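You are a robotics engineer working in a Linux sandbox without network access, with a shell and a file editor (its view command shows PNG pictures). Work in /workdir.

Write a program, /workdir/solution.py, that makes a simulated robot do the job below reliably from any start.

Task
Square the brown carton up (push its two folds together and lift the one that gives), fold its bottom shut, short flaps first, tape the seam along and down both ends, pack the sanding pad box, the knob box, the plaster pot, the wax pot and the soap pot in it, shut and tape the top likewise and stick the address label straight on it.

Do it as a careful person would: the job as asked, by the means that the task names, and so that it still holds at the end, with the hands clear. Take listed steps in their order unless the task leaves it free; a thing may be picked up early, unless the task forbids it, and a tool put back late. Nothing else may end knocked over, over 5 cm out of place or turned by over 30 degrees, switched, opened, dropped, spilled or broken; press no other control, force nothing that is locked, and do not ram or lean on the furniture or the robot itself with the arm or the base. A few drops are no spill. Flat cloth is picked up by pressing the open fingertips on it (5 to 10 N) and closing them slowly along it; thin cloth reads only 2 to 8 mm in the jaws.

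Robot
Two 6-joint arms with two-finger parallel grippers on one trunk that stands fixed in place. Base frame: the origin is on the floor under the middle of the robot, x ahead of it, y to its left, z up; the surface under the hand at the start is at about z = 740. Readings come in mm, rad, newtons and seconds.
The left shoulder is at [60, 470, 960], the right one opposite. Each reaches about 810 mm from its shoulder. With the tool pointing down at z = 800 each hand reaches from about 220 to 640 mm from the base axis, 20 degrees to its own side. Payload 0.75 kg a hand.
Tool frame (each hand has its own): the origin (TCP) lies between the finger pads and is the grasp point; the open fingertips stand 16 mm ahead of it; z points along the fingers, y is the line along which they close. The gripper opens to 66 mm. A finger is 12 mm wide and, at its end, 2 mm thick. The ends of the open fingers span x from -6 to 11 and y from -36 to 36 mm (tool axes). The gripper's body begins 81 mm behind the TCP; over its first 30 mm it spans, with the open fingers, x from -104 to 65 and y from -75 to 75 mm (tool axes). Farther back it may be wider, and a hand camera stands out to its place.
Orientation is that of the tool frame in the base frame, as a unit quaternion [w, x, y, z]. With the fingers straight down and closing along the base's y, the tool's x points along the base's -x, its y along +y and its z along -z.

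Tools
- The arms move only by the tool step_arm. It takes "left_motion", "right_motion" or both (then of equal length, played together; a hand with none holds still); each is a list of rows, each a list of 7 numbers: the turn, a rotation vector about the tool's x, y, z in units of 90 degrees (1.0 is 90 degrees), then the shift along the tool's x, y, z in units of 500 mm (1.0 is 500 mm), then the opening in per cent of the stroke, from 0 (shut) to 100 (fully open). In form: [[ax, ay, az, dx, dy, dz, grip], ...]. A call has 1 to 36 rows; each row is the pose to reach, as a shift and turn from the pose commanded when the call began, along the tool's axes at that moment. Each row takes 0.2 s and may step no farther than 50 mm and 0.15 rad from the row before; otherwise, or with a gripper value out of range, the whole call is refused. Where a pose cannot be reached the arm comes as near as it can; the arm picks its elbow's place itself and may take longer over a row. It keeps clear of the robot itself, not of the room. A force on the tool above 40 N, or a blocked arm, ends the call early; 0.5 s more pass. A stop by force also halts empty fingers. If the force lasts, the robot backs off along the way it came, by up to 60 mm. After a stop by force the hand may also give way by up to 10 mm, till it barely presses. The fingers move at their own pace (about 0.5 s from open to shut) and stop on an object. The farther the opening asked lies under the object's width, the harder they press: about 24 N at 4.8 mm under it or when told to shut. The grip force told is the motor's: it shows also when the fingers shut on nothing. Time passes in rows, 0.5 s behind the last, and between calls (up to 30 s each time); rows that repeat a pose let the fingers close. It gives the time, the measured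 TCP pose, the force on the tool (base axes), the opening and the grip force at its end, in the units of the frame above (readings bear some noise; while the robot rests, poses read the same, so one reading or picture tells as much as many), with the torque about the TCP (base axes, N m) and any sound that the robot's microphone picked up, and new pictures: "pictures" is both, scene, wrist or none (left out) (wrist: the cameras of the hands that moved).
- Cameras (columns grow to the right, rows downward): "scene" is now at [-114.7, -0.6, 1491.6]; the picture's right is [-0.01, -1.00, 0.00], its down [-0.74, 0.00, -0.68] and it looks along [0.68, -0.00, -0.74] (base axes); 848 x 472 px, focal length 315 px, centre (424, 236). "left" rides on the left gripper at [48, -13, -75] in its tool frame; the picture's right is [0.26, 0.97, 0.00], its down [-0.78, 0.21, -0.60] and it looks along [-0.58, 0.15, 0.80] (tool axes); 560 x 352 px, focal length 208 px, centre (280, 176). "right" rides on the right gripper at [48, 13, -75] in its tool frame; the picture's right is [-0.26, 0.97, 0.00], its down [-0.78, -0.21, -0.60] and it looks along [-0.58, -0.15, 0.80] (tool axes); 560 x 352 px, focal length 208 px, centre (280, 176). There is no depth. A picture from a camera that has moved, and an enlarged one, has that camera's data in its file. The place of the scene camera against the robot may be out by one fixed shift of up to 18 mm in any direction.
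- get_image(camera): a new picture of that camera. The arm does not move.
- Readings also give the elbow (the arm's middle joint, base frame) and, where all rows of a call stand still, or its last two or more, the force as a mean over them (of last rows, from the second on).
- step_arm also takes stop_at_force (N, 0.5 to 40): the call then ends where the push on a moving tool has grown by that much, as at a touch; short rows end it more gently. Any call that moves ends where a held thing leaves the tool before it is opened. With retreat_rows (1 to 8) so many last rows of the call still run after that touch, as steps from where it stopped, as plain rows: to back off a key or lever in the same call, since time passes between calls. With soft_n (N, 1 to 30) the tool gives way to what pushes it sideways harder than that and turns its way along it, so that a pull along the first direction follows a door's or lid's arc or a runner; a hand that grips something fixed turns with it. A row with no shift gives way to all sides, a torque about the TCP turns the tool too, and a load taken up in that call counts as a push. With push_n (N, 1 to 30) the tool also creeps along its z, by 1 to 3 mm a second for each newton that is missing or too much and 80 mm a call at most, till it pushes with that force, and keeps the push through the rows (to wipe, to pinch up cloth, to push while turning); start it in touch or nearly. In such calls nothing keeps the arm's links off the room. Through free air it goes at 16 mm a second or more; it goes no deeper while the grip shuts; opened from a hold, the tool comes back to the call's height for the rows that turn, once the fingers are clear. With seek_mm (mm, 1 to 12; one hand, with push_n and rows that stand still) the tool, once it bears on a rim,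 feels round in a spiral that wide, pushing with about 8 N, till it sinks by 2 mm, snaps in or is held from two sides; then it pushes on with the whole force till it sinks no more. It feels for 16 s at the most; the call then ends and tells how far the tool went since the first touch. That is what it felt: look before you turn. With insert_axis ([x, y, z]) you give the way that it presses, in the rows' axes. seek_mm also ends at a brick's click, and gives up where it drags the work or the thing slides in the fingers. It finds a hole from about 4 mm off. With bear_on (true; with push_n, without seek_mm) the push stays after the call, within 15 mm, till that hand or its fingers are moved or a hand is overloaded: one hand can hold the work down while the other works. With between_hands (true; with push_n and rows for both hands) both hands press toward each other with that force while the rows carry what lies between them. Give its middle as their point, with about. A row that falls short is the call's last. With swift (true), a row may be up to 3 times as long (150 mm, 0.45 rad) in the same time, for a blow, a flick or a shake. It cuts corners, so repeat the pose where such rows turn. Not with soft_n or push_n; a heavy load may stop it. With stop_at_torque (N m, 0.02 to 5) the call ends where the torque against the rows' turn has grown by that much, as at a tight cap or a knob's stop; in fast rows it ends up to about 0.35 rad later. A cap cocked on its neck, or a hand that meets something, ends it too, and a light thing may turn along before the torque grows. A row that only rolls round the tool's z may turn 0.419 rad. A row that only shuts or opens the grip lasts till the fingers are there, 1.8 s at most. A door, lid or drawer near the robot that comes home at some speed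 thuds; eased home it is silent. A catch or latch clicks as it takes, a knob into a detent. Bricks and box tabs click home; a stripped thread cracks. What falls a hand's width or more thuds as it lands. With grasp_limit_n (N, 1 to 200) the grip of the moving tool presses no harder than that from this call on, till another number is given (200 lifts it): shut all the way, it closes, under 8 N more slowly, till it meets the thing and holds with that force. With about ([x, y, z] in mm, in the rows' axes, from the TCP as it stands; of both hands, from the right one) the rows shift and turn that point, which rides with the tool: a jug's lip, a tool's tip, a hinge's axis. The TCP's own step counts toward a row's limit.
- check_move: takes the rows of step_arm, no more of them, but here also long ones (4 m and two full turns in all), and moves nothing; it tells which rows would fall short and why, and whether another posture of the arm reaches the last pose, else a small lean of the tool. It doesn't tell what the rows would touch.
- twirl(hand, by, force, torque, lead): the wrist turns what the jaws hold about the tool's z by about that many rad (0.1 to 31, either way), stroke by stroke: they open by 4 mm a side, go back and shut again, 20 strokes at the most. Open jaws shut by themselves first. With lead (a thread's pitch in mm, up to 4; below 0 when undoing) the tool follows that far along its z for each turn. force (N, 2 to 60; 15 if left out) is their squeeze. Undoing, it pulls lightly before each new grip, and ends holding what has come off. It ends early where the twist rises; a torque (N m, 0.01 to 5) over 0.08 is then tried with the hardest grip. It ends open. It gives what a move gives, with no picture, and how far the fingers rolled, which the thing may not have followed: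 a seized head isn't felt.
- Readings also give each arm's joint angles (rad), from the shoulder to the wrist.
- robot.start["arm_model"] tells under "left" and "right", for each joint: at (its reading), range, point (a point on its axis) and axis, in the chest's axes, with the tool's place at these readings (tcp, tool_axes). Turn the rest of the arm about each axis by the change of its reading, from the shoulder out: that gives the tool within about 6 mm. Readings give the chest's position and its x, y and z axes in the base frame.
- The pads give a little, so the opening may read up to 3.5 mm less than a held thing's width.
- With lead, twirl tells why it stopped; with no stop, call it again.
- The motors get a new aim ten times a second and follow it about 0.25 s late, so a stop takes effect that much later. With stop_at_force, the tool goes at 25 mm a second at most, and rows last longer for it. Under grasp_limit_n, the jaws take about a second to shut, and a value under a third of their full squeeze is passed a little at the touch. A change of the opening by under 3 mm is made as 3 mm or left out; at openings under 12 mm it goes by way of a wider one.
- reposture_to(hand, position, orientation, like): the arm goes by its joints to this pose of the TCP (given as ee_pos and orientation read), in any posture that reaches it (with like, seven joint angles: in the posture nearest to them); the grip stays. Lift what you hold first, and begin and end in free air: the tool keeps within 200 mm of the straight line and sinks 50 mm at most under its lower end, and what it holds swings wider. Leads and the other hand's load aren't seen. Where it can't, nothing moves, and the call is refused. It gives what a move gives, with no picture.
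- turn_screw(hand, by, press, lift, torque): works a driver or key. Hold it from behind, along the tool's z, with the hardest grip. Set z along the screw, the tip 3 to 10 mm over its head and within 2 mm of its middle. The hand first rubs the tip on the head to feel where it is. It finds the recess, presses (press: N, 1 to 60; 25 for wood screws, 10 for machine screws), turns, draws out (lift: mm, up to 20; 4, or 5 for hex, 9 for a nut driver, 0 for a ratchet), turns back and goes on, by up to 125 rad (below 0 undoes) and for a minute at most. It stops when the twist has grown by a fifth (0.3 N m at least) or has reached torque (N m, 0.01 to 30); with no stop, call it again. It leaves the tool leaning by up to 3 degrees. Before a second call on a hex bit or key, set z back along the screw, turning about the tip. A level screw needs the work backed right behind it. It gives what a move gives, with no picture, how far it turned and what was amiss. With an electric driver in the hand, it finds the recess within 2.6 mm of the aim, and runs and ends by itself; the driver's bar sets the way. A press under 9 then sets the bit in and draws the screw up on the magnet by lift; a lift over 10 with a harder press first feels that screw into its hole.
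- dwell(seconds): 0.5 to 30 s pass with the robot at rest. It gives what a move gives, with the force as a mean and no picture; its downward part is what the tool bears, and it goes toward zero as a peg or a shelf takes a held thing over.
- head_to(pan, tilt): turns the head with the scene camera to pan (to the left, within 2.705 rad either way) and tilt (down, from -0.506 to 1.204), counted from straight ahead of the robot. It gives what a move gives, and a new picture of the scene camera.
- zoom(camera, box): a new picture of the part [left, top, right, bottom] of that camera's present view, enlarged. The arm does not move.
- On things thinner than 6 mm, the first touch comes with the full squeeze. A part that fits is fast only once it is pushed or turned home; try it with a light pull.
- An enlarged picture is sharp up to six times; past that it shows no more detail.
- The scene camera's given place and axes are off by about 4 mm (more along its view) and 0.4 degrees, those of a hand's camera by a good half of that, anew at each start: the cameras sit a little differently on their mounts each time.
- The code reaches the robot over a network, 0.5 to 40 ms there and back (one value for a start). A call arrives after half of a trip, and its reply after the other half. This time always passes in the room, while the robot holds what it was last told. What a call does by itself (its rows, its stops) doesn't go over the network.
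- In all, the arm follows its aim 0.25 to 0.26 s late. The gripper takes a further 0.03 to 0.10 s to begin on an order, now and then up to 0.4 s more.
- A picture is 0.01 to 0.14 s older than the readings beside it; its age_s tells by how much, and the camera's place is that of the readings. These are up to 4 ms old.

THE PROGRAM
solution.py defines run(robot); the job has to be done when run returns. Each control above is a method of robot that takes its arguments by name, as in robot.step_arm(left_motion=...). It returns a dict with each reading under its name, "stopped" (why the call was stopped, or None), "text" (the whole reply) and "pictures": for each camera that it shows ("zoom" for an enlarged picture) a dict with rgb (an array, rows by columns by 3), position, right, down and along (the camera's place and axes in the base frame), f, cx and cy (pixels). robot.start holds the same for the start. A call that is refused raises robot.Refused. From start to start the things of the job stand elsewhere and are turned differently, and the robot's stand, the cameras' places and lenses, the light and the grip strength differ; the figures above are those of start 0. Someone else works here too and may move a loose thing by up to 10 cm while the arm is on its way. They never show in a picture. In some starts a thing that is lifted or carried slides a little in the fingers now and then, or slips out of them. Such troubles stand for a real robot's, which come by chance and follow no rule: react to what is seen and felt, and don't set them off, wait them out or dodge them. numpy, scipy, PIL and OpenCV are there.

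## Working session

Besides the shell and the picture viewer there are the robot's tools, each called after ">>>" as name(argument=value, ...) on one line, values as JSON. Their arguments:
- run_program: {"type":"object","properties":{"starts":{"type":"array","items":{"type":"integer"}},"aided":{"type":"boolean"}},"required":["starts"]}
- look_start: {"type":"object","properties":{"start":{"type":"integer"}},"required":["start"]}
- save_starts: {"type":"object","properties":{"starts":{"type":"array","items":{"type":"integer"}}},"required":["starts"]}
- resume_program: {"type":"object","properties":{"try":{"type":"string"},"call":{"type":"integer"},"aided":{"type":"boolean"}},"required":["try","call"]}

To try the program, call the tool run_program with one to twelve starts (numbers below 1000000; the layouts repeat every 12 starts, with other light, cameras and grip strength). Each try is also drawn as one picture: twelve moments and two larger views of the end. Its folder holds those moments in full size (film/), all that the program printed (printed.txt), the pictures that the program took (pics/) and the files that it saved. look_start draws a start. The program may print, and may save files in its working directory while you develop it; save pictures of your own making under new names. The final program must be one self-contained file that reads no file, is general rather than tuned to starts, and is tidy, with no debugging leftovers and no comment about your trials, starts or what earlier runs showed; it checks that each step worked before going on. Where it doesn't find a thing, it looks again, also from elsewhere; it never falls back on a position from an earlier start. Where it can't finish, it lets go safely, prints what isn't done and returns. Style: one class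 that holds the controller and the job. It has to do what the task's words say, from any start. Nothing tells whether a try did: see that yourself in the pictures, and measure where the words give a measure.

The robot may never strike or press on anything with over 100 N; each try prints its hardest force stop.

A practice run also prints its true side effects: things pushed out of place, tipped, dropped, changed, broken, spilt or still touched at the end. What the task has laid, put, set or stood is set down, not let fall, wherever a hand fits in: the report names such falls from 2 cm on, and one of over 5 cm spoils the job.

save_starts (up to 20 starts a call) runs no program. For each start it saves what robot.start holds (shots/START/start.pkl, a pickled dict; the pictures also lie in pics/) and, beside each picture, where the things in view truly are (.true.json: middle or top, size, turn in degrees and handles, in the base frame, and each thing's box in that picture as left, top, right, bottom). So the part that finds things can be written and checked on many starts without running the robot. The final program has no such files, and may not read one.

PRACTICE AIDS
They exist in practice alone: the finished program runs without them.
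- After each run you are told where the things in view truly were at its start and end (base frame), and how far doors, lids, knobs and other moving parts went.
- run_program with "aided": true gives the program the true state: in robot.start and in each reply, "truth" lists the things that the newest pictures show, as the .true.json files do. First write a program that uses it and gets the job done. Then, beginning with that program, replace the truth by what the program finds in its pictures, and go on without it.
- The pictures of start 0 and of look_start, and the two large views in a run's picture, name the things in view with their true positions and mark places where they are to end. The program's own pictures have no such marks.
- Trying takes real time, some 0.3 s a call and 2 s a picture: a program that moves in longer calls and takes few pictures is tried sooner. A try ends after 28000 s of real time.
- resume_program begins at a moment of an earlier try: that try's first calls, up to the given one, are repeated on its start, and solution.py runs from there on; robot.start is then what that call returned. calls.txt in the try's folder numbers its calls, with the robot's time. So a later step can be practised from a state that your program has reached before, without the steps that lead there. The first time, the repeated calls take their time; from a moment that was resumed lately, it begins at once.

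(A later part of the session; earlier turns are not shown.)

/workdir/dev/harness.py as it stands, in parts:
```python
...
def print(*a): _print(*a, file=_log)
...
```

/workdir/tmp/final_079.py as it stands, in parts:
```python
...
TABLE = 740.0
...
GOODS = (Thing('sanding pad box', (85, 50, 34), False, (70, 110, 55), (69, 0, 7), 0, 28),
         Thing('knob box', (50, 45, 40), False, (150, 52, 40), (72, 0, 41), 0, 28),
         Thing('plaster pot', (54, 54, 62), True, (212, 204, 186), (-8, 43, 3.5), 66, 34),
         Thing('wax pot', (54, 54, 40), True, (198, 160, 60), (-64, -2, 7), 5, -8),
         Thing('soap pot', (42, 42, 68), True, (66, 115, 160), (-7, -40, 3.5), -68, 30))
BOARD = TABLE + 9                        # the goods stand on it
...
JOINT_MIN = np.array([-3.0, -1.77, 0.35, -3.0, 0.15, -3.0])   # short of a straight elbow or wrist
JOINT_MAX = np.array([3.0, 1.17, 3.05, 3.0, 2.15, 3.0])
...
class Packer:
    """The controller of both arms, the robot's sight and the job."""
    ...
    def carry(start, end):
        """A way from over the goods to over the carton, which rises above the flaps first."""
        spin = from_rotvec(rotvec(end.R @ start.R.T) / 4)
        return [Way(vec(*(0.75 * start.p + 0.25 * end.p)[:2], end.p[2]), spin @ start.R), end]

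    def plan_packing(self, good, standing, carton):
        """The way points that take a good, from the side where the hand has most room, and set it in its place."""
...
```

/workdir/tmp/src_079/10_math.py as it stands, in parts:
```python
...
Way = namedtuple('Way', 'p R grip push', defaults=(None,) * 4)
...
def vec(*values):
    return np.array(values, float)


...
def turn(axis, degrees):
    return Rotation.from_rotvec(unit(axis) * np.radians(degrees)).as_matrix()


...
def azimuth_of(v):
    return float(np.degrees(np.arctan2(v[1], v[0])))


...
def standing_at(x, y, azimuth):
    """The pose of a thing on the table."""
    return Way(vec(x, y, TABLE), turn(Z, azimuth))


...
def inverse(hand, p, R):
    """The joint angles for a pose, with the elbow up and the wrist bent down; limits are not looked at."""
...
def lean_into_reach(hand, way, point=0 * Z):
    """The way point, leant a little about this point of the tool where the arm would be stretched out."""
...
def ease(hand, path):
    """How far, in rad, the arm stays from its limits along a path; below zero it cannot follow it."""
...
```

View /workdir/tmp/m114.png

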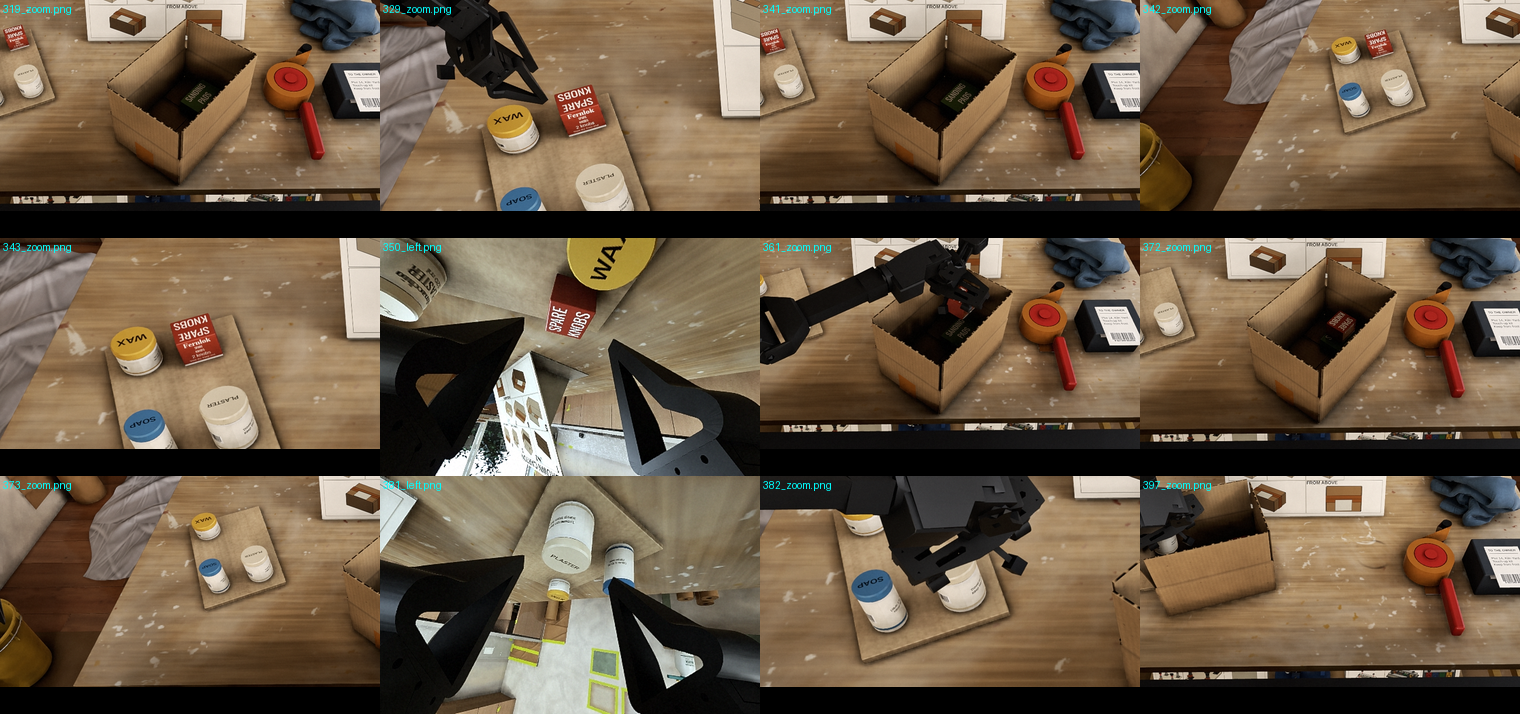

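View /workdir/tmp/mend.png

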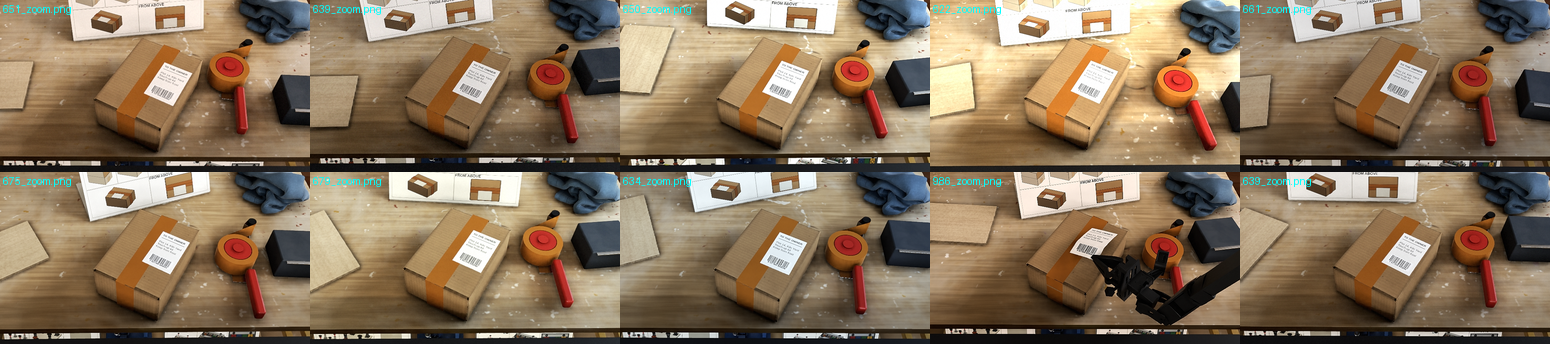

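```bash
cd /workdir && cat > solution.py <<'EOF'
def run(robot):
    for k in ('right_ee_pos', 'right_orientation', 'right_grip_width', 'right_ft_force', 'left_ee_pos'):
        print(k, robot.start[k])
    print(robot.start['text'][:300])
    robot.zoom(camera='scene', box=[370, 170, 560, 300])
    robot.get_image(camera='right')
    robot.get_image(camera='left')
EOF
for s in 112 113 114 115 116 117 118 119 120 121 122 123; do echo $s $(stat -c %y runs/079_start$s/pics/003_scene.png runs/079_start$s/film.png | cut -c12-19); done; cat dev/dry.py | head -80; sed -n 1,200p src/10_math.py | grep -n "^def \|^[A-Z]" ; grep -n "def inverse" -A48 src/10_math.py
```

```text
112 00:00:00 00:00:00
113 00:00:00 00:00:00
114 00:00:00 00:00:00
115 00:00:00 00:00:00
116 00:00:00 00:00:00
117 00:00:00 00:00:00
118 00:00:00 00:00:00
119 00:00:00 00:00:00
120 00:00:00 00:00:00
121 00:00:00 00:00:00
122 00:00:00 00:00:00
123 00:00:00 00:00:00
"""kinematic dry run of the job on the layouts: python dev/dry.py [starts]"""
import os, sys, builtins, traceback
sys.path.insert(0,'/workdir/dev'); import lays
src=''.join(open(f).read() for f in sorted(lays.glob.glob('/workdir/src/[0-8]*.py'))); G={'__name__':'sol'}
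exec(compile(src,'solution.py','exec'),G); globals().update({k:v for k,v in G.items() if not k.startswith('__')}); G['DEAD_BAND']=0*DEAD_BAND; G['STIFFNESS']=STIFFNESS*1e3
def hull(h,q,grip):
    p,R=forward(h,q); g=grip*.33; S=[]
    for s in (-1,1):
        for z,r in ((14,3),(0,7),(-20,12),(-45,20)): S.append((vec(2,s*(g+r),z),r))
        for y in (20,55): S.append((vec(0,s*y,-88),21))
    S+=[(vec(55,-13*SIDE[h],-78),13),(vec(35,-8*SIDE[h],-95),10),(vec(-82,0,-110),32),(vec(-40,0,-125),22),(vec(0,0,-130),28),(vec(0,0,-165),32),(vec(0,0,-200),36)]
    held=F.b.held
    if h=='right' and F.b.arms[h].weight:
        S+=[(held.p+held.R@vec(38+28*np.cos(a),9.5+28*np.sin(a),0),27) for a in np.arange(6)*1.047]+[(held.p+held.R@vec(141.5,-50.5,c),12) for c in (-16,0,16)]+[(held.p+held.R@vec(a,b,0),14) for a,b in ((-140,-18.5),(-110,-18.5),(100,-25))]
    C=[p+R@c for c,r in S]; r=[r for c,r in S]
    W=p-R[:,2]*199.7; E=SHOULDER*vec(1,SIDE[h],1)+about(2,-SIDE[h]*q[0])@about(1,q[1])@UPPER_ARM
    for f in (.15,.3,.45,.6,.8,1): C.append(W+f*(E-W)); r.append(32)
    return np.array(C),np.array(r,float)
class Fake:
    Refused=ZeroDivisionError
    def __init__(s): s.q={h:PARKED.copy() for h in HANDS}; s.g={h:100. for h in HANDS}; s.t=0; s.n=0; s.start=s.reply(); s.flags={}
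    def reply(s,stopped=None):
        o=dict(t=round(s.t,1),stopped=stopped,text='heard: rip')
        for h in HANDS:
            p,R=forward(h,s.q[h]); x,y,z,w=Rotation.from_matrix(R).as_quat()
            o.update({h+'_ee_pos':p,h+'_orientation':[w,x,y,z],h+'_joint angles':np.insert(s.q[h],2,0),h+'_grip_width':s.g[h]*.66,h+'_ft_force':[0,0,0]})
        return o
    def dwell(s,seconds): s.t+=seconds; return s.reply()
    def step_arm(s,**k):
        s.n+=1; rows={h:k[h+'_motion'] for h in HANDS if h+'_motion' in k}; P0={h:forward(h,s.q[h]) for h in rows}
        st=[f for f in traceback.extract_stack() if f.filename=='solution.py']; swinging=any(f.name=='swing_to' for f in st)
        fr=[f for f in st if f.name not in ('call','play','move','shift','touch','swing_to','enter','park','settle','roll')][-1]; where=f'{s.b.stepname[-6:]} {fr.name}:{fr.lineno}'
        def flag(key,v): s.flags[where,key]=min(s.flags.get((where,key),1e9),v)
        N=len(next(iter(rows.values()))); prev=dict(P0)
        if 'stop_at_force' in k: N=4
        for i in range(N):
            for h in rows:
                r=np.array(rows[h][i]); p,R=P0[h][0]+P0[h][1]@r[3:6]*500,P0[h][1]@from_rotvec(r[:3]*np.pi/2)
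                if np.linalg.norm(p-prev[h][0])>50 or np.linalg.norm(rotvec(R.T@prev[h][1]))>.15: flag(h+' ROWSTEP',-np.linalg.norm(p-prev[h][0]))
                prev[h]=p,R; q=inverse(h,p,R)
                if abs(q-s.q[h]).max()>.4: flag(h+' jump',-abs(q-s.q[h]).max())
                s.q[h]=q; s.g[h]=r[6]; m=np.minimum(q-JOINT_MIN,JOINT_MAX-q)
                if m.min()<.06: flag(h+f' limit{m.argmin()+1}',m.min())
            H={h:hull(h,s.q[h],s.g[h]) for h in HANDS}
            d=(np.linalg.norm(H['left'][0][:,None]-H['right'][0][None],axis=2)-H['left'][1][:,None]-H['right'][1][None]).min()
            if d<float(os.environ.get("HD",15)): flag("HANDS",d)
            for h in rows:
                C,r=H[h]; d=(np.linalg.norm(np.maximum(C[:,[0,2]]-(190,833),0),axis=1)-r).min()
                if d<22: flag(h+' deck',d)
                d=(C[:,2]-r)[C[:,0]>240].min(initial=999)-740
                if d<-3: flag(h+' table',d)
                for name,(w,size) in s.b.obstacles().items():
                    if not swinging and (name=='carton' or (name,fr.name) in (('gun','take_gun'),('gun','put_gun_back'),('handle','take_gun'),('handle','put_gun_back'),('feeder','take_label')) or name[:4]==s.b.stepname[9:13]): continue
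                    L=(C-vec(*w.p[:2],TABLE+size[2]/2))@w.R; e=np.maximum(abs(L)-vec(*size)/2,0)
                    if name=='gun' or 'pot' in name: e=np.c_[np.maximum(np.hypot(L[:,0],L[:,1])-size[0]/2,0),e[:,2]]
                    d=(np.linalg.norm(e,axis=1)-r).min()
                    if d<(18 if swinging else 6): flag(h+' '+name+' swing'*swinging,d)
        s.t+=N*.2+.5
        return s.reply('touch' if 'stop_at_force' in k else None)
class Mock(Packer):
    def setup(s,L):
        s.L=L; s.goods={g:L.goods[h] for g,h in zip(GOODS,lays.GOODS)}; s.flat=L.flat; s.size=None; s.w=2
    def attempt(s,name,*a):
        s.stepname=name; ok=Packer.attempt(s,name,*a)
        if name.startswith('pack'): s.goods.pop(a[1])
        return ok
    def obstacles(s):
        o={g.name:(w,(*g.size[:2],g.size[2]+9)) for g,w in s.goods.items()}; L=s.L
        o['feeder']=(Way(L.label.p+25*L.label.R[:,0],L.label.R),(118,120,75)); o['leaflet']=(Way(vec(760,-20,0),np.eye(3)),(170,480,260))
        if not s.gun: o['gun']=(Way(L.gun.p+L.gun.R@ROLL,L.gun.R),(106,106,58)); o['handle']=(Way(L.gun.p+L.gun.R@vec(-88,-18.5,0),L.gun.R),(130,22,43))
        if s.size and s.carton: o['carton']=(s.carton,s.size)
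        return o
    def calibrate(s): pass
    def settle(s,*a,**k): pass
    def look_at(s,*a): pass
    look_from=look_at
    def see_flat(s): return s.flat
    def check_carton_unmoved(s): pass
    def resemblance(s,base,state,reach=0): return 0 if s.size==(247,270,177) else .5 if state is OPEN else .6
    def taped_side_up(s): s.tk=getattr(s,'tk',0)+1; s.see_carton(*((BOTTOM_UP,SHUT),(UPRIGHT,OPEN))[s.tk>1]); return s.tk==1
2:Way = namedtuple('Way', 'p R grip push', defaults=(None,) * 4)
4:View = namedtuple('View', 'rgb origin axes f centre')
6:Shape = namedtuple('Shape', 'lines spots colour flaps', defaults=(None, None, ()))
8:GUN_IN_HAND = Way(np.array([46.8, -18.0, 30.8]), np.array([[0.6756, 0, 0.7373], [0, -1, 0], [0.7373, 0, -0.6756]]))
19:def vec(*values):
23:def unit(v):
27:def turn(axis, degrees):
31:def rotvec(R):
35:def from_rotvec(v):
39:def heading(azimuth, dip=0.0):
45:def azimuth_of(v):
49:def frame(z, x=None, y=None):
56:def standing_at(x, y, azimuth):
61:def tip_at(p, R, grip=None, push=None, point=FINGERTIP):
66:def about(i, rad):
74:def forward(hand, q):
84:def inverse(hand, p, R):
101:def lean_into_reach(hand, way, point=0 * Z):
113:def ease(hand, path):
128:def jacobian(hand, q, point):
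134:def project(view, points):
139:def cast(view, pixels, z):
146:def sample(image, pixels):
151:def chain(*points):
156:def ring(centre, radius, first=0.0, last=360.0, count=12):
160:def rectangle(centre, length, width):
164:def box_edges(corners, eye):
173:def flap_edges(side, height, angles):
184:def hand_outline(gap):
193:def room_round(things, points):
84:def inverse(hand, p, R):
85-    """The joint angles for a pose, with the elbow up and the wrist bent down; limits are not looked at."""
86-    s = -SIDE[hand]
87-    wrist = p - R[:, 2] * WRIST_TO_TOOL - SHOULDER * vec(1, -s, 1)
88-    swivel, out = np.arctan2(wrist[1], wrist[0]), np.hypot(wrist[0], wrist[1])
89-    upper, span = np.linalg.norm(UPPER_ARM), np.linalg.norm(wrist)
90-    cosine = (upper ** 2 + span ** 2 - FOREARM ** 2) / (2 * upper * span)
91-    if abs(cosine) > 1:
92-        raise Trouble(f'the {hand} arm cannot reach {np.round(p)}')
93-    lean = np.arctan2(out, wrist[2]) - np.arccos(cosine) - np.arctan2(UPPER_ARM[0], UPPER_ARM[2])
94-    elbow = about(1, lean) @ UPPER_ARM
95-    pitch = np.arctan2(elbow[2] - wrist[2], out - elbow[0])
96-    M = (about(2, swivel) @ about(1, pitch)).T @ R @ TOOL_IN_WRIST.T
97-    return vec(s * swivel, lean, pitch + np.pi / 2 - lean, s * np.arctan2(M[1, 0], -M[2, 0]),
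98-               np.arccos(np.clip(M[0, 0], -1, 1)), s * np.arctan2(M[0, 1], M[0, 2]))
99-
100-
101-def lean_into_reach(hand, way, point=0 * Z):
102-    """The way point, leant a little about this point of the tool where the arm would be stretched out."""
103-    pivot = way.p + way.R @ point
104-    wrist, shoulder = way.p - way.R[:, 2] * WRIST_TO_TOOL - pivot, SHOULDER * vec(1, SIDE[hand], 1) - pivot
105-    a, b = np.linalg.norm(wrist), np.linalg.norm(shoulder)
106-    now, most = np.arccos(np.clip(vec(wrist @ shoulder, (a * a + b * b - SPAN ** 2) / 2) / (a * b), -1, 1))
107-    if now <= most:
108-        return way
109-    R = from_rotvec(unit(np.cross(wrist, shoulder)) * min(now - most, 0.2)) @ way.R
110-    return way._replace(p=pivot - R @ point, R=R)
111-
112-
113-def ease(hand, path):
114-    """How far, in rad, the arm stays from its limits along a path; below zero it cannot follow it."""
115-    poses = [path[0][:2]]
116-    for way in path[1:]:
117-        p, R = poses[-1]
118-        spin = rotvec(R.T @ way.R)
119-        count = int(max(np.linalg.norm(way.p - p) / 25, np.linalg.norm(spin) / 0.12)) + 1
120-        poses += [(p + f * (way.p - p), R @ from_rotvec(f * spin)) for f in np.arange(1, count + 1) / count]
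121-    try:
122-        q = np.unwrap([inverse(hand, *lean_into_reach(hand, Way(p, R))[:2]) for p, R in poses], axis=0)
123-    except Trouble:
124-        return -1.0
125-    return min((q - JOINT_MIN).min(), (JOINT_MAX - q).min())
126-
127-
128-def jacobian(hand, q, point):
129-    """The shift in m of a point of the tool for each rad of each joint."""
130-    places = np.array([p + R @ point for p, R in (forward(hand, q + d) for d in np.eye(7, 6) * 1e-5)])
131-    return (places[:6] - places[6]).T * 100
132-
```

>>> resume_program(try="079_start112", call=116)

```text
start 112: the program ran to its end; ended at 238 s after 3 calls; force stops 0; side effects: parcel right bottom is still touched; parcel front bottom is still touched; picture: runs/080_start112/film.png
truly, at the start (base frame, mm): brown carton middle [428.0, 63.0, 742.0], turned -96.0 degrees; sanding pad box middle [488.0, 376.0, 766.0], turned -14.0 degrees; brown carton inside top [384.0, 68.0, 828.0], turned -96.0 degrees; knob box middle [425.0, 301.0, 769.0], turned -14.0 degrees; plaster pot middle [469.0, 473.0, 780.0], turned -14.0 degrees; wax pot middle [508.0, 280.0, 769.0], turned -14.0 degrees; soap pot middle [554.0, 452.0, 783.0], turned -14.0 degrees; address label middle [494.0, -502.0, 815.0], turned -94.0 degrees; brown carton back bottom flap middle [316.0, -95.0, 752.0], turned to 0.0 degrees (shut 90.0, open 0.0); brown carton back wall middle [410.0, -105.0, 752.0], turned to 178.0 degrees (shut 90.0, open 0.0); brown carton front bottom flap middle [335.0, 74.0, 742.0], turned to 0.0 degrees (shut 90.0, open 0.0); brown carton left bottom flap middle [343.0, 108.0, 749.0], turned to 0.0 degrees (shut 90.0, open 0.0); goods board middle [488.0, 376.0, 744.0], turned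 -14.0 degrees; brown carton left wall middle [432.0, 98.0, 749.0], turned to 2.0 degrees (shut 90.0, open 0.0); brown carton back top flap middle [503.0, -116.0, 752.0], turned to 0.0 degrees (shut 90.0, open 0.0); brown carton front top flap middle [522.0, 53.0, 742.0], turned to 0.0 degrees (shut 90.0, open 0.0)
truly, at the end (base frame, mm): brown carton middle [436.0, -145.0, 856.0], turned -10.0 degrees; sanding pad box middle [488.0, 376.0, 766.0], turned -14.0 degrees; knob box middle [425.0, 301.0, 769.0], turned -14.0 degrees; plaster pot middle [469.0, 473.0, 780.0], turned -14.0 degrees; wax pot middle [508.0, 280.0, 769.0], turned -14.0 degrees; soap pot middle [554.0, 452.0, 783.0], turned -14.0 degrees; address label middle [494.0, -502.0, 815.0], turned -94.0 degrees; brown carton right bottom flap middle [483.0, -135.0, 970.0], turned to 88.8 degrees (shut 90.0, open 0.0); brown carton front bottom flap middle [407.0, -182.0, 928.0], turned to 46.0 degrees (shut 90.0, open 0.0); brown carton right wall middle [539.0, -107.0, 954.0], turned to 92.1 degrees (shut 90.0, open 0.0); brown carton left wall middle [309.0, -65.0, 884.0], turned to 92.1 degrees (shut 90.0, open 0.0); brown carton left bottom flap middle [333.0, -108.0, 928.0], turned to 84.9 degrees (shut 90.0, open 0.0); brown carton back bottom flap middle [382.0, -95.0, 1040.0], turned to -1.2 degrees (shut 90.0, open 0.0); brown carton back wall middle [412.0, -27.0, 982.0], turned to 87.9 degrees (shut 90.0, open 0.0); brown carton left top flap middle [338.0, 0.0, 829.0], turned to -0.0 degrees (shut 90.0, open 0.0); brown carton right top flap middle [567.0, -42.0, 899.0], turned to -0.0 degrees (shut 90.0, open 0.0)
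truly, parts that move: brown carton back bottom flap turns from 90 (shut) to 0 (open) degrees: 0 at the start, -6.1 to 0.1 on the way, -1.2 at the end; brown carton back wall turns from 90 (shut) to 0 (open) degrees: 178 at the start, 45 to 178 on the way, 87.9 at the end; brown carton front bottom flap turns from 90 (shut) to 0 (open) degrees: 0 at the start, -7.2 to 78 on the way, 46 at the end; brown carton left bottom flap turns from 90 (shut) to 0 (open) degrees: 0 at the start, -0.2 to 107.1 on the way, 84.9 at the end; brown carton left wall turns from 90 (shut) to 0 (open) degrees: 2 at the start, 2 to 135 on the way, 92.1 at the end; brown carton back top flap turns from 90 (shut) to 0 (open) degrees: 0 at the start, -0.6 to 1.1 on the way, 0.6 at the end; brown carton front top flap turns from 90 (shut) to 0 (open) degrees: 0 at the start, 0 to 10.4 on the way, 2.2 at the end; brown carton left top flap turns from 90 (shut) to 0 (open) degrees: 0 at the start, -0.1 to 0 on the way, -0 at the end
right_ee_pos [486.4, -183.9, 976.0]
right_orientation [-0.088, 0.763, -0.455, -0.451]
right_grip_width 66.0
right_ft_force [-12.3, -3.8, -2.2]
left_ee_pos [252.9, 12.6, 965.8]
t: 238.2
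left_ee_pos: [252.9, 12.6, 965.8]
left_orientation: [0.36, 0.061, 0.9, -0.237]
left_ft_force: [-0.7, -3.3, -1.4]
left_moment: [-0.05, -0.01, -0.04]
left_grip_width: 66.0
left_gripper_force: 0.0
left_joint angles: [1.382, 0.178, 0.0, 1.929, -1.127, 0.611, 2.073]
left_elbow: [81.0, 360.1, 124
```

```bash
cd /workdir && cp tmp/final_079.py solution.py && ls -t runs | head -3
```

```text
080_start112
079_start122
079_start120
```

```bash
cd /workdir && ls runs/080_start112/pics runs/080_start112/film; P=runs/080_start112/pics; python dev/mont.py tmp/m112.png 2 780 $(ls $P/*zoom.png | tail -1) $(ls $P/*right.png | tail -1) $(ls $P/*left.png | tail -1) runs/079_start112/film/08_201s.png; grep -n "^OPEN_PLACE\|^SHUT_PLACE\|^BOTTOM_UP\|^AJAR\|^OPEN\b\|^SHUT\b\|^GOODS" -A1 src/00_head.py src/10_math.py | cut -c1-200; grep -n "def check_carton_unmoved" -A16 src/*.py | cut -d- -f3-; grep -n "def resemblance" -A14 src/*.py | cut -d- -f3-;  grep -n "def see_carton" -A28 src/*.py | cut -d- -f3-; grep -n "^GOODS" -A8 src/00_head.py
```

```text
runs/080_start112/film:
00_0s.png
01_14s.png
02_32s.png
03_47s.png
04_70s.png
05_87s.png
06_99s.png
07_141s.png
08_160s.png
09_178s.png
10_212s.png
11_238s.png

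runs/080_start112/pics:
143_zoom.json
143_zoom.png
144_right.json
144_right.png
145_left.json
145_left.png
src/00_head.py:20:BOTTOM_UP, UPRIGHT = 83.0, 0.0           # how much higher the carton stands on its flaps, and on its bottom
src/00_head.py-21-DIAGONAL = np.array([-0.846, 0.533, 0.0])   # towards its far left corner
--
src/00_head.py:23:OPEN, AJAR, SHUT = ([0], [0]), (TILTS, [87]), ([90], [])   # the angles that the long and the short flaps may have
src/00_head.py-24-# Where both arms reach all of the carton (x, y, azimuth): while it is open, and once its short flaps are down.
src/00_head.py:25:OPEN_PLACE = {BOTTOM_UP: (398.0, -44.0, -39.0), UPRIGHT: (405.0, -34.0, -39.0)}
src/00_head.py:26:SHUT_PLACE = (408.0, -46.0, -31.0)
src/00_head.py-27-
--
src/00_head.py:31:GOODS = (Thing('sanding pad box', (85, 50, 34), False, (70, 110, 55), (69, 0, 7), 0, 28),
src/00_head.py-32-         Thing('knob box', (50, 45, 40), False, (150, 52, 40), (72, 0, 41), 0, 28),
src/40_find.py:130:    def check_carton_unmoved(self):
        """With the hands about to touch the carton, see that it is still where it was seen."""
        view = self.look_at(self.carton.p + 90 * Z, (440, 560, 180))
        there, anywhere = (self.fit(view, self.looks, self.carton, reach, reach / 4, 0.02)[1] for reach in (12, 110))
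        if anywhere > there + 0.08:
            raise Trouble('the carton has been moved')

    @staticmethod
    def shape_of(good, eye=None):
        """A good's top; with the camera's place in the good's axes, also what it sees of the sides."""
        length, width, height = good.size
        top = height * Z
        corners = ring(top, length / 2) if good.round else rectangle(top, length, width)
        lines = chain(*corners)
        if eye is not None and good.round:
            foot = ring(0 * Z, length / 2, azimuth_of(eye) - 88, azimuth_of(eye) + 88, 1)
            lines += 2 * [(point, point + top) for point in foot]
src/40_find.py:125:    def resemblance(self, base, state, reach=110):
        """How much the carton looks as if it stood with its upper flaps in this state."""
        view = self.look_at(self.carton.p + (base + WALL + FLAP) / 2 * Z, (400, 400, base + WALL + FLAP))
        return self.fit(view, self.carton_shape(view, base, state), self.carton, reach, reach / 4, CARD_EDGE)[1]

    def check_carton_unmoved(self):
        """With the hands about to touch the carton, see that it is still where it was seen."""
        view = self.look_at(self.carton.p + 90 * Z, (440, 560, 180))
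        there, anywhere = (self.fit(view, self.looks, self.carton, reach, reach / 4, 0.02)[1] for reach in (12, 110))
        if anywhere > there + 0.08:
            raise Trouble('the carton has been moved')

    @staticmethod
    def shape_of(good, eye=None):
        """A good's top; with the camera's place in the good's axes, also what it sees of the sides."""
src/40_find.py:114:    def see_carton(self, base, state, hand='right', reach=110):
        least = iter((0.3, 0.42) if hand else [0.2])   # a hand's camera is more easily deceived than the head's

        def find(view):
            self.looks = self.carton_shape(view, base, state)
            return self.found(view, self.looks, self.carton, reach, reach / 4, next(least), CARD_EDGE)

        size = (290 + reach, 290 + reach, base + WALL + FLAP)
        self.carton = self.search('carton', self.carton.p + size[2] / 2 * Z, size, find, hand)
        return self.carton

    def resemblance(self, base, state, reach=110):
        """How much the carton looks as if it stood with its upper flaps in this state."""
        view = self.look_at(self.carton.p + (base + WALL + FLAP) / 2 * Z, (400, 400, base + WALL + FLAP))
        return self.fit(view, self.carton_shape(view, base, state), self.carton, reach, reach / 4, CARD_EDGE)[1]

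    def check_carton_unmoved(self):
        """With the hands about to touch the carton, see that it is still where it was seen."""
        view = self.look_at(self.carton.p + 90 * Z, (440, 560, 180))
        there, anywhere = (self.fit(view, self.looks, self.carton, reach, reach / 4, 0.02)[1] for reach in (12, 110))
        if anywhere > there + 0.08:
            raise Trouble('the carton has been moved')

    @staticmethod
    def shape_of(good, eye=None):
        """A good's top; with the camera's place in the good's axes, also what it sees of the sides."""
        length, width, height = good.size
        top = height * Z
        corners = ring(top, length / 2) if good.round else rectangle(top, length, width)
31:GOODS = (Thing('sanding pad box', (85, 50, 34), False, (70, 110, 55), (69, 0, 7), 0, 28),
32-         Thing('knob box', (50, 45, 40), False, (150, 52, 40), (72, 0, 41), 0, 28),
33-         Thing('plaster pot', (54, 54, 62), True, (212, 204, 186), (-8, 43, 3.5), 66, 34),
34-         Thing('wax pot', (54, 54, 40), True, (198, 160, 60), (-64, -2, 7), 5, -8),
35-         Thing('soap pot', (42, 42, 68), True, (66, 115, 160), (-7, -40, 3.5), -68, 30))
36-BOARD = TABLE + 9                        # the goods stand on it
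37-
38-# The tape gun, in its own axes: x from the handle to the head, z along the roll's axle.
39-HANDLE, ROLLER, ROLL = np.array([[-48.0, -18.5, 0.0], [141.5, -50.5, 0.0], [38.0, 9.5, 0.0]])
```

View /workdir/tmp/m112.png

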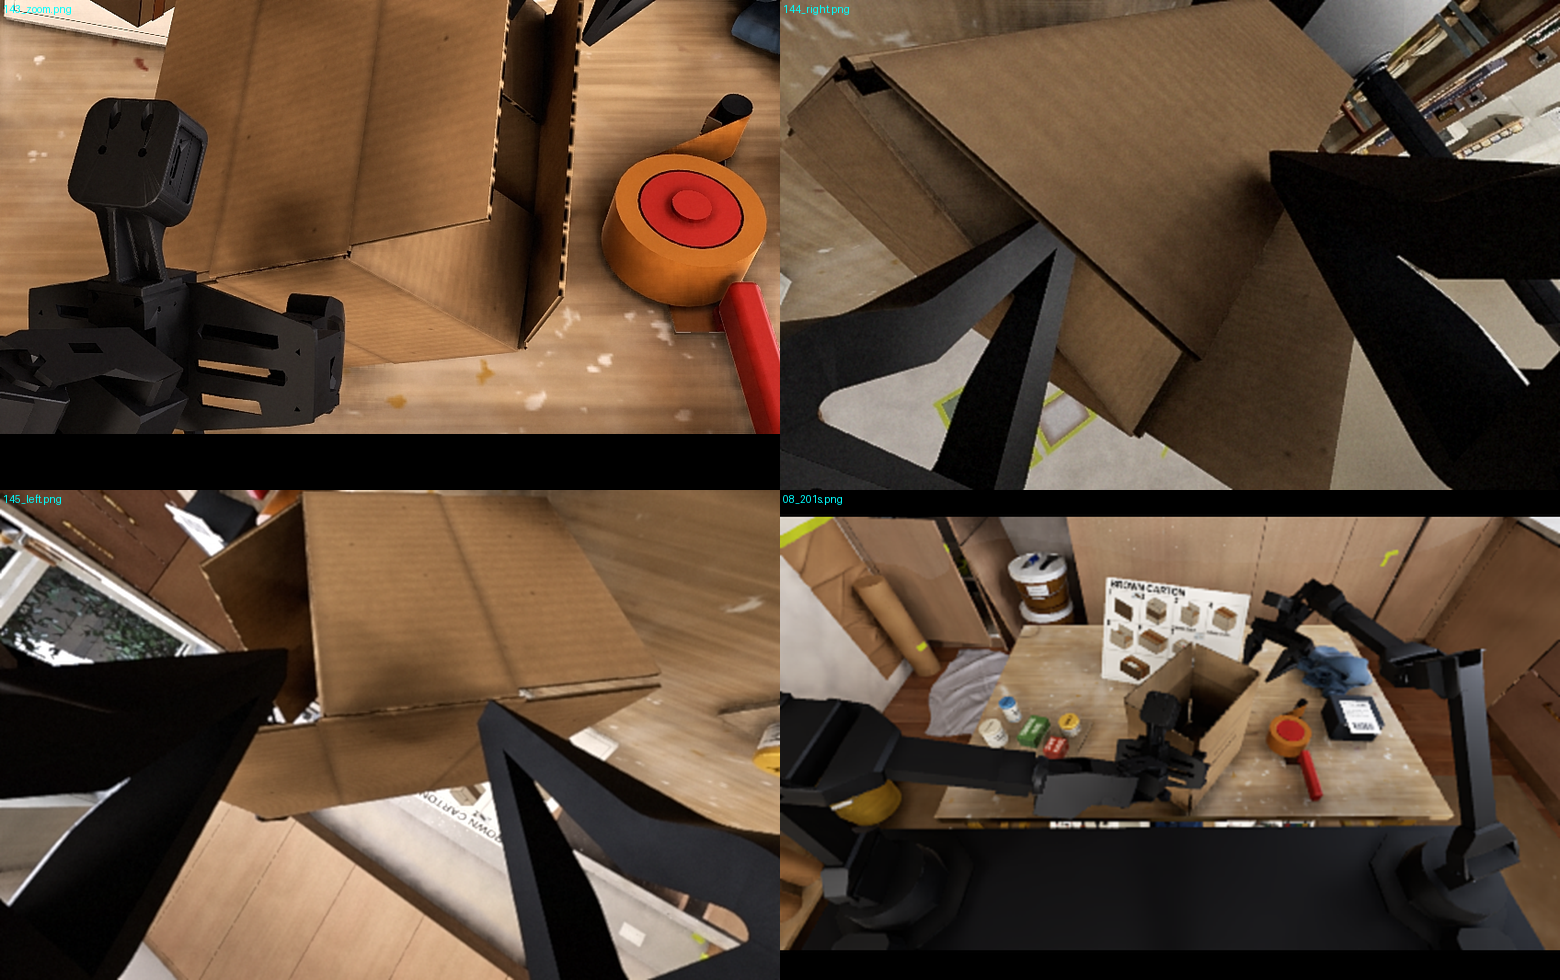

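```bash
cd /workdir; sed -n 344,366p runs/079_start114/calls.txt | awk '{printf "%s:%s:%s ", $1,$2,substr($4,1,4)}'; echo; cat > tmp/a114.py <<'EOF'
import numpy as np
G={'__name__':'sol'}; exec(open('tmp/final_079.py').read(),G); globals().update({k:v for k,v in G.items() if not k.startswith('__')})
P=Packer.__new__(Packer); carton=standing_at(405,-34,-39)
def at(x,y,a): return Way(vec(x,y,BOARD),turn(Z,a))
st={GOODS[2]:at(502,317,114),GOODS[3]:at(630,466,114),GOODS[4]:at(467,396,114)}
w,path,inside=P.plan_packing(GOODS[2],st,carton)
np.set_printoptions(precision=2,suppress=True)
print('limits',JOINT_MIN,JOINT_MAX)
for n,way in zip('above before grasp high c0 c1 in0 in1 in2 in3'.split(),path+P.carry(path[3],inside[0])+inside):
    print(n,way.p.round(),'az',round(azimuth_of(way.R[:,2])),inverse('left',*lean_into_reach('left',way)[:2]))
for g in GOODS:
    st={g:at(502,317,114)}
    w,path,inside=P.plan_packing(g,st,carton)
    for k in (1,3):
        p,R=inside[k][:2]; back=p-25*R[:,2]+10*Z
        print(g.name,k,p.round(),[ (h,round(ease('left',[Way(p,R),Way(back,R),Way(vec(*back[:2],max(back[2],TABLE+h)),R)]),2)) for h in (260,290,320,350)], 'in0',inside[0].p.round())
EOF
python tmp/a114.py; cat dev/harness.py | head -70; grep -n "def hand_outline" -A9 src/10_math.py
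```

```text
344:648.1:step 345:651.9:step 346:653.4:step 347:654.1:step 348:654.9:step 349:656.6:step 350:659.1:step 351:661.3:step 352:662.4:step 353:662.5:zoom 354:667.4:step 355:668.9:dwel 356:668.9:get_ 357:673.5:step 358:674.7:step 359:678.6:step 360:680.4:step 361:681.9:step 362:684.1:step 363:685.2:step 364:685.2:zoom 365:690.2:step 366:691.8:dwel 
limits [-3.   -1.77  0.35 -3.    0.15 -3.  ] [3.   1.17 3.05 3.   2.15 3.  ]
above [485. 274. 942.] az 69 [ 0.66  0.52  1.33 -0.57  1.5   1.97]
before [485. 274. 862.] az 69 [ 0.66  0.62  1.43 -0.58  1.32  2.08]
grasp [499. 310. 804.] az 69 [ 0.58  0.7   1.51 -0.64  1.16  2.12]
high [499. 310. 924.] az 69 [ 0.58  0.51  1.42 -0.59  1.4   1.95]
c0 [ 475.  237. 1005.] az 53 [ 0.75  0.42  1.28 -0.6   1.53  1.85]
c1 [ 401.   16. 1005.] az 11 [ 1.16  0.63  0.98 -0.72  1.4   1.78]
in0 [ 401.   16. 1005.] az 11 [ 1.16  0.63  0.98 -0.72  1.4   1.78]
in1 [419.   1. 917.] az 27 [ 1.11  0.97  0.6  -0.59  1.58  1.57]
in2 [419.   1. 808.] az 27 [ 1.11  1.07  0.77 -0.61  1.35  1.73]
in3 [419.   1. 799.] az 27 [ 1.11  1.08  0.77 -0.61  1.34  1.74]
sanding pad box 1 [454. -74. 907.] [(260, np.float64(0.19)), (290, np.float64(0.19)), (320, np.float64(0.19)), (350, -1.0)] in0 [436. -59. 978.]
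sanding pad box 3 [454. -74. 776.] [(260, np.float64(0.06)), (290, np.float64(0.06)), (320, np.float64(0.06)), (350, -1.0)] in0 [436. -59. 978.]
knob box 1 [456. -76. 907.] [(260, np.float64(0.17)), (290, np.float64(0.17)), (320, np.float64(0.17)), (350, -1.0)] in0 [438. -61. 983.]
knob box 3 [456. -76. 815.] [(260, np.float64(0.11)), (290, np.float64(0.11)), (320, np.float64(0.11)), (350, -1.0)] in0 [438. -61. 983.]
plaster pot 1 [419.   1. 917.] [(260, np.float64(0.19)), (290, np.float64(0.19)), (320, np.float64(0.11)), (350, -1.0)] in0 [ 401.   16. 1005.]
plaster pot 3 [419.   1. 799.] [(260, np.float64(0.09)), (290, np.float64(0.09)), (320, np.float64(0.09)), (350, -1.0)] in0 [ 401.   16. 1005.]
wax pot 1 [357.   2. 867.] [(260, np.float64(0.19)), (290, -1.0), (320, -1.0), (350, -1.0)] in0 [339.  17. 986.]
wax pot 3 [357.   2. 782.] [(260, np.float64(0.12)), (290, -1.0), (320, -1.0), (350, -1.0)] in0 [339.  17. 986.]
soap pot 1 [376. -55. 910.] [(260, np.float64(0.38)), (290, np.float64(0.21)), (320, np.float64(0.19)), (350, np.float64(0.19))] in0 [ 358.  -40. 1012.]
soap pot 3 [376. -55. 805.] [(260, np.float64(0.25)), (290, np.float64(0.21)), (320, np.float64(0.19)), (350, np.float64(0.19))] in0 [ 358.  -40. 1012.]

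# ======================= dev harness =======================
import json, pickle, time, os, sys, glob
from PIL import Image
np.set_printoptions(precision=1, suppress=True, linewidth=200)
_log = open('log.txt', 'w', buffering=1)
_print = print; DRY = False; OBST = {}
def print(*a): _print(*a, file=_log)
class _P(pickle.Pickler):
    def persistent_id(s, o): return (type(o).__name__, tuple(o)) if isinstance(o, tuple) and hasattr(o, '_fields') else None
class _U(pickle.Unpickler):
    def persistent_load(s, i): return globals()[i[0]](*i[1])
def _f(v): return '(' + ','.join(f'{x:.0f}' for x in v) + ')'
def _caller():
    f = sys._getframe(2); skip = ('call', 'play', 'move', 'shift', 'touch', 'roll', 'fit', 'found', '<lambda>', '<genexpr>', '<listcomp>', '<dictcomp>', 'find')
    while f.f_code.co_name in skip: f = f.f_back
    return f.f_code.co_name, f.f_lineno - f.f_code.co_firstlineno
class Dev(Packer):
    TRACE = ('fold_short_flaps', 'draw_tape')
    def __init__(s, robot, load=None, stop=99):
        s.n = 0; s.truth = {}; s.t0 = time.time(); s.done = 0
        Packer.__init__(s, robot); s.note(robot.start)
        if load: s.__dict__.update(_U(open('/workdir/runs/' + load + '.pkl', 'rb')).load())
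        for h in HANDS: s.unload(h)
        s.stop = stop; s.count = 0
    def note(s, o):
        for t in o.get('truth') or []:
            s.truth[t['name']] = t; n = t['name']
            if 'centre' in t and ('carton' not in n or n == 'brown carton'):
                old = s.__dict__.setdefault('was', {}).get(n); s.was[n] = t
                step = s.__dict__.get('stepname', '')
                mine = n in step or (n == 'brown carton' and step[:3] in ('squ', 'sta', 'tur')) or ('gun' in n and 'tape' in step) or ('label' in n and 'label' in step)
                if old and not mine and (np.linalg.norm(vec(*t['centre']) - old['centre']) > (12 if 'carton' in n else 5) or abs(t.get('tilt', 0) - old.get('tilt', 0)) > 8):
                    print(f'   [{s.n}] MOVED', n, _f(old['centre']), old.get('yaw'), '->', _f(t['centre']), t.get('yaw'), t.get('tilt'))
    def call(s, control, **k):
        o = Packer.call(s, control, **k); s.n += 1; s.note(o)
        if o.get('stopped'): print(f'   [{s.n}] STOPPED', o['stopped'][:200])
        if control in ('step_arm', 'dwell'):
            for l in o['text'].split('\n'):
                if l.strip() and not l.lower().startswith(('t:', 'stop', 'left_', 'right_', 'chest', 'head', 'left joints', 'right joints')): print(f'   [{s.n}] !!', l[:200])
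        return o
    def save(s, name):
        with open(name + '.pkl', 'wb') as f: _P(f).dump({k: v for k, v in s.__dict__.items() if k not in ('robot', 'reading', 't0', 'dbg', 'look_at')})
        print('== saved', name, 'at call', s.n, 't', s.reading['t'], 'wall', round(time.time() - s.t0))
    def attempt(s, name, *a):
        s.count += 1
        if s.count <= s.done or s.count > s.stop: return True
        print('== step', s.count, name); s.stepname = name; ok = Packer.attempt(s, name, *a)
        if ok: s.done = s.count; s.save(f'c{s.count}')
        else: print('== FAILED', name); s.trace('fail', 0, HANDS)
        return ok
    def withdraw(s):
        s.fails = getattr(s, 'fails', 0) + 1
        if s.fails > getattr(s, 'maxfail', 99): raise KeyboardInterrupt
        s.trace('withdraw', 0, HANDS); Packer.withdraw(s); s.trace('withdraw', 1, HANDS)
    def keep(s, view, name):
        Image.fromarray(view.rgb).save(name + '.png'); pickle.dump((tuple(view._replace(rgb=None)), s.truth), open(name + '.view', 'wb')); return view
    def search(s, name, centre, size, find, hand=None):
        def traced(view):
            s.keep(view, f'{s.n:03}_see'); s.scores = []; r = find(view)
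            o = r if isinstance(r, dict) else {0: r if isinstance(r, Way) or r is None else r[0]}
            print(f'[{s.n}] see {name}', ' '.join('None' if w is None else f'{_f(w.p[:2])}{azimuth_of(w.R[:, 0]):.1f}' for w in o.values()), f'{max(s.scores):.2f}', r[1] if type(r) is tuple else '', '| true', s.true_of(name)); return r
        return Packer.search(s, name, centre, size, traced, hand)
    def fit(s, *a, **k):
        r = Packer.fit(s, *a, **k); s.__dict__.setdefault('scores', []).append(r[1]); f = _caller()[0]
        if f in ('fit_good', 'gun_below', 'find_label') and a[3] in (5, 14): s.keep(a[0], f'{s.n:03}_chk{len(s.scores) % 2}'); print(f'      check {(r[0].p - a[2].p)[:2]} {r[1]:.2f}')
        return r
    def tape_seen(s, view, carton, track):
        T = np.array(track); k = 'S' if len(T) > 9 else 'L' if T[0, 0] < 0 else 'R'
        if k != 'S': s.keep(view, f'{s.n:03}_tape{k}'); T = T[:1] + np.outer(np.arange(6, -60, -4), Z)
184:def hand_outline(gap):
185-    """Points on the underside of the gripper, in the tool's axes."""
186-    fingers = [(x * (6 + back / 3), y * (gap / 2 + 2 + 0.36 * back), -back)
187-               for x, y, back in product((-1, 0, 1), (-1, 1), range(0, 80, 10))]
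188-    rail = product((-24, 20), range(-75, 76, 15), [-88])
189-    cameras = [*product((38, 63), (-25, 0, 25), [-82]), *product([-103], (-22, 22), [-112])]
190-    return FINGERTIP + [*fingers, *rail, *cameras]
191-
192-
193-def room_round(things, points):
```

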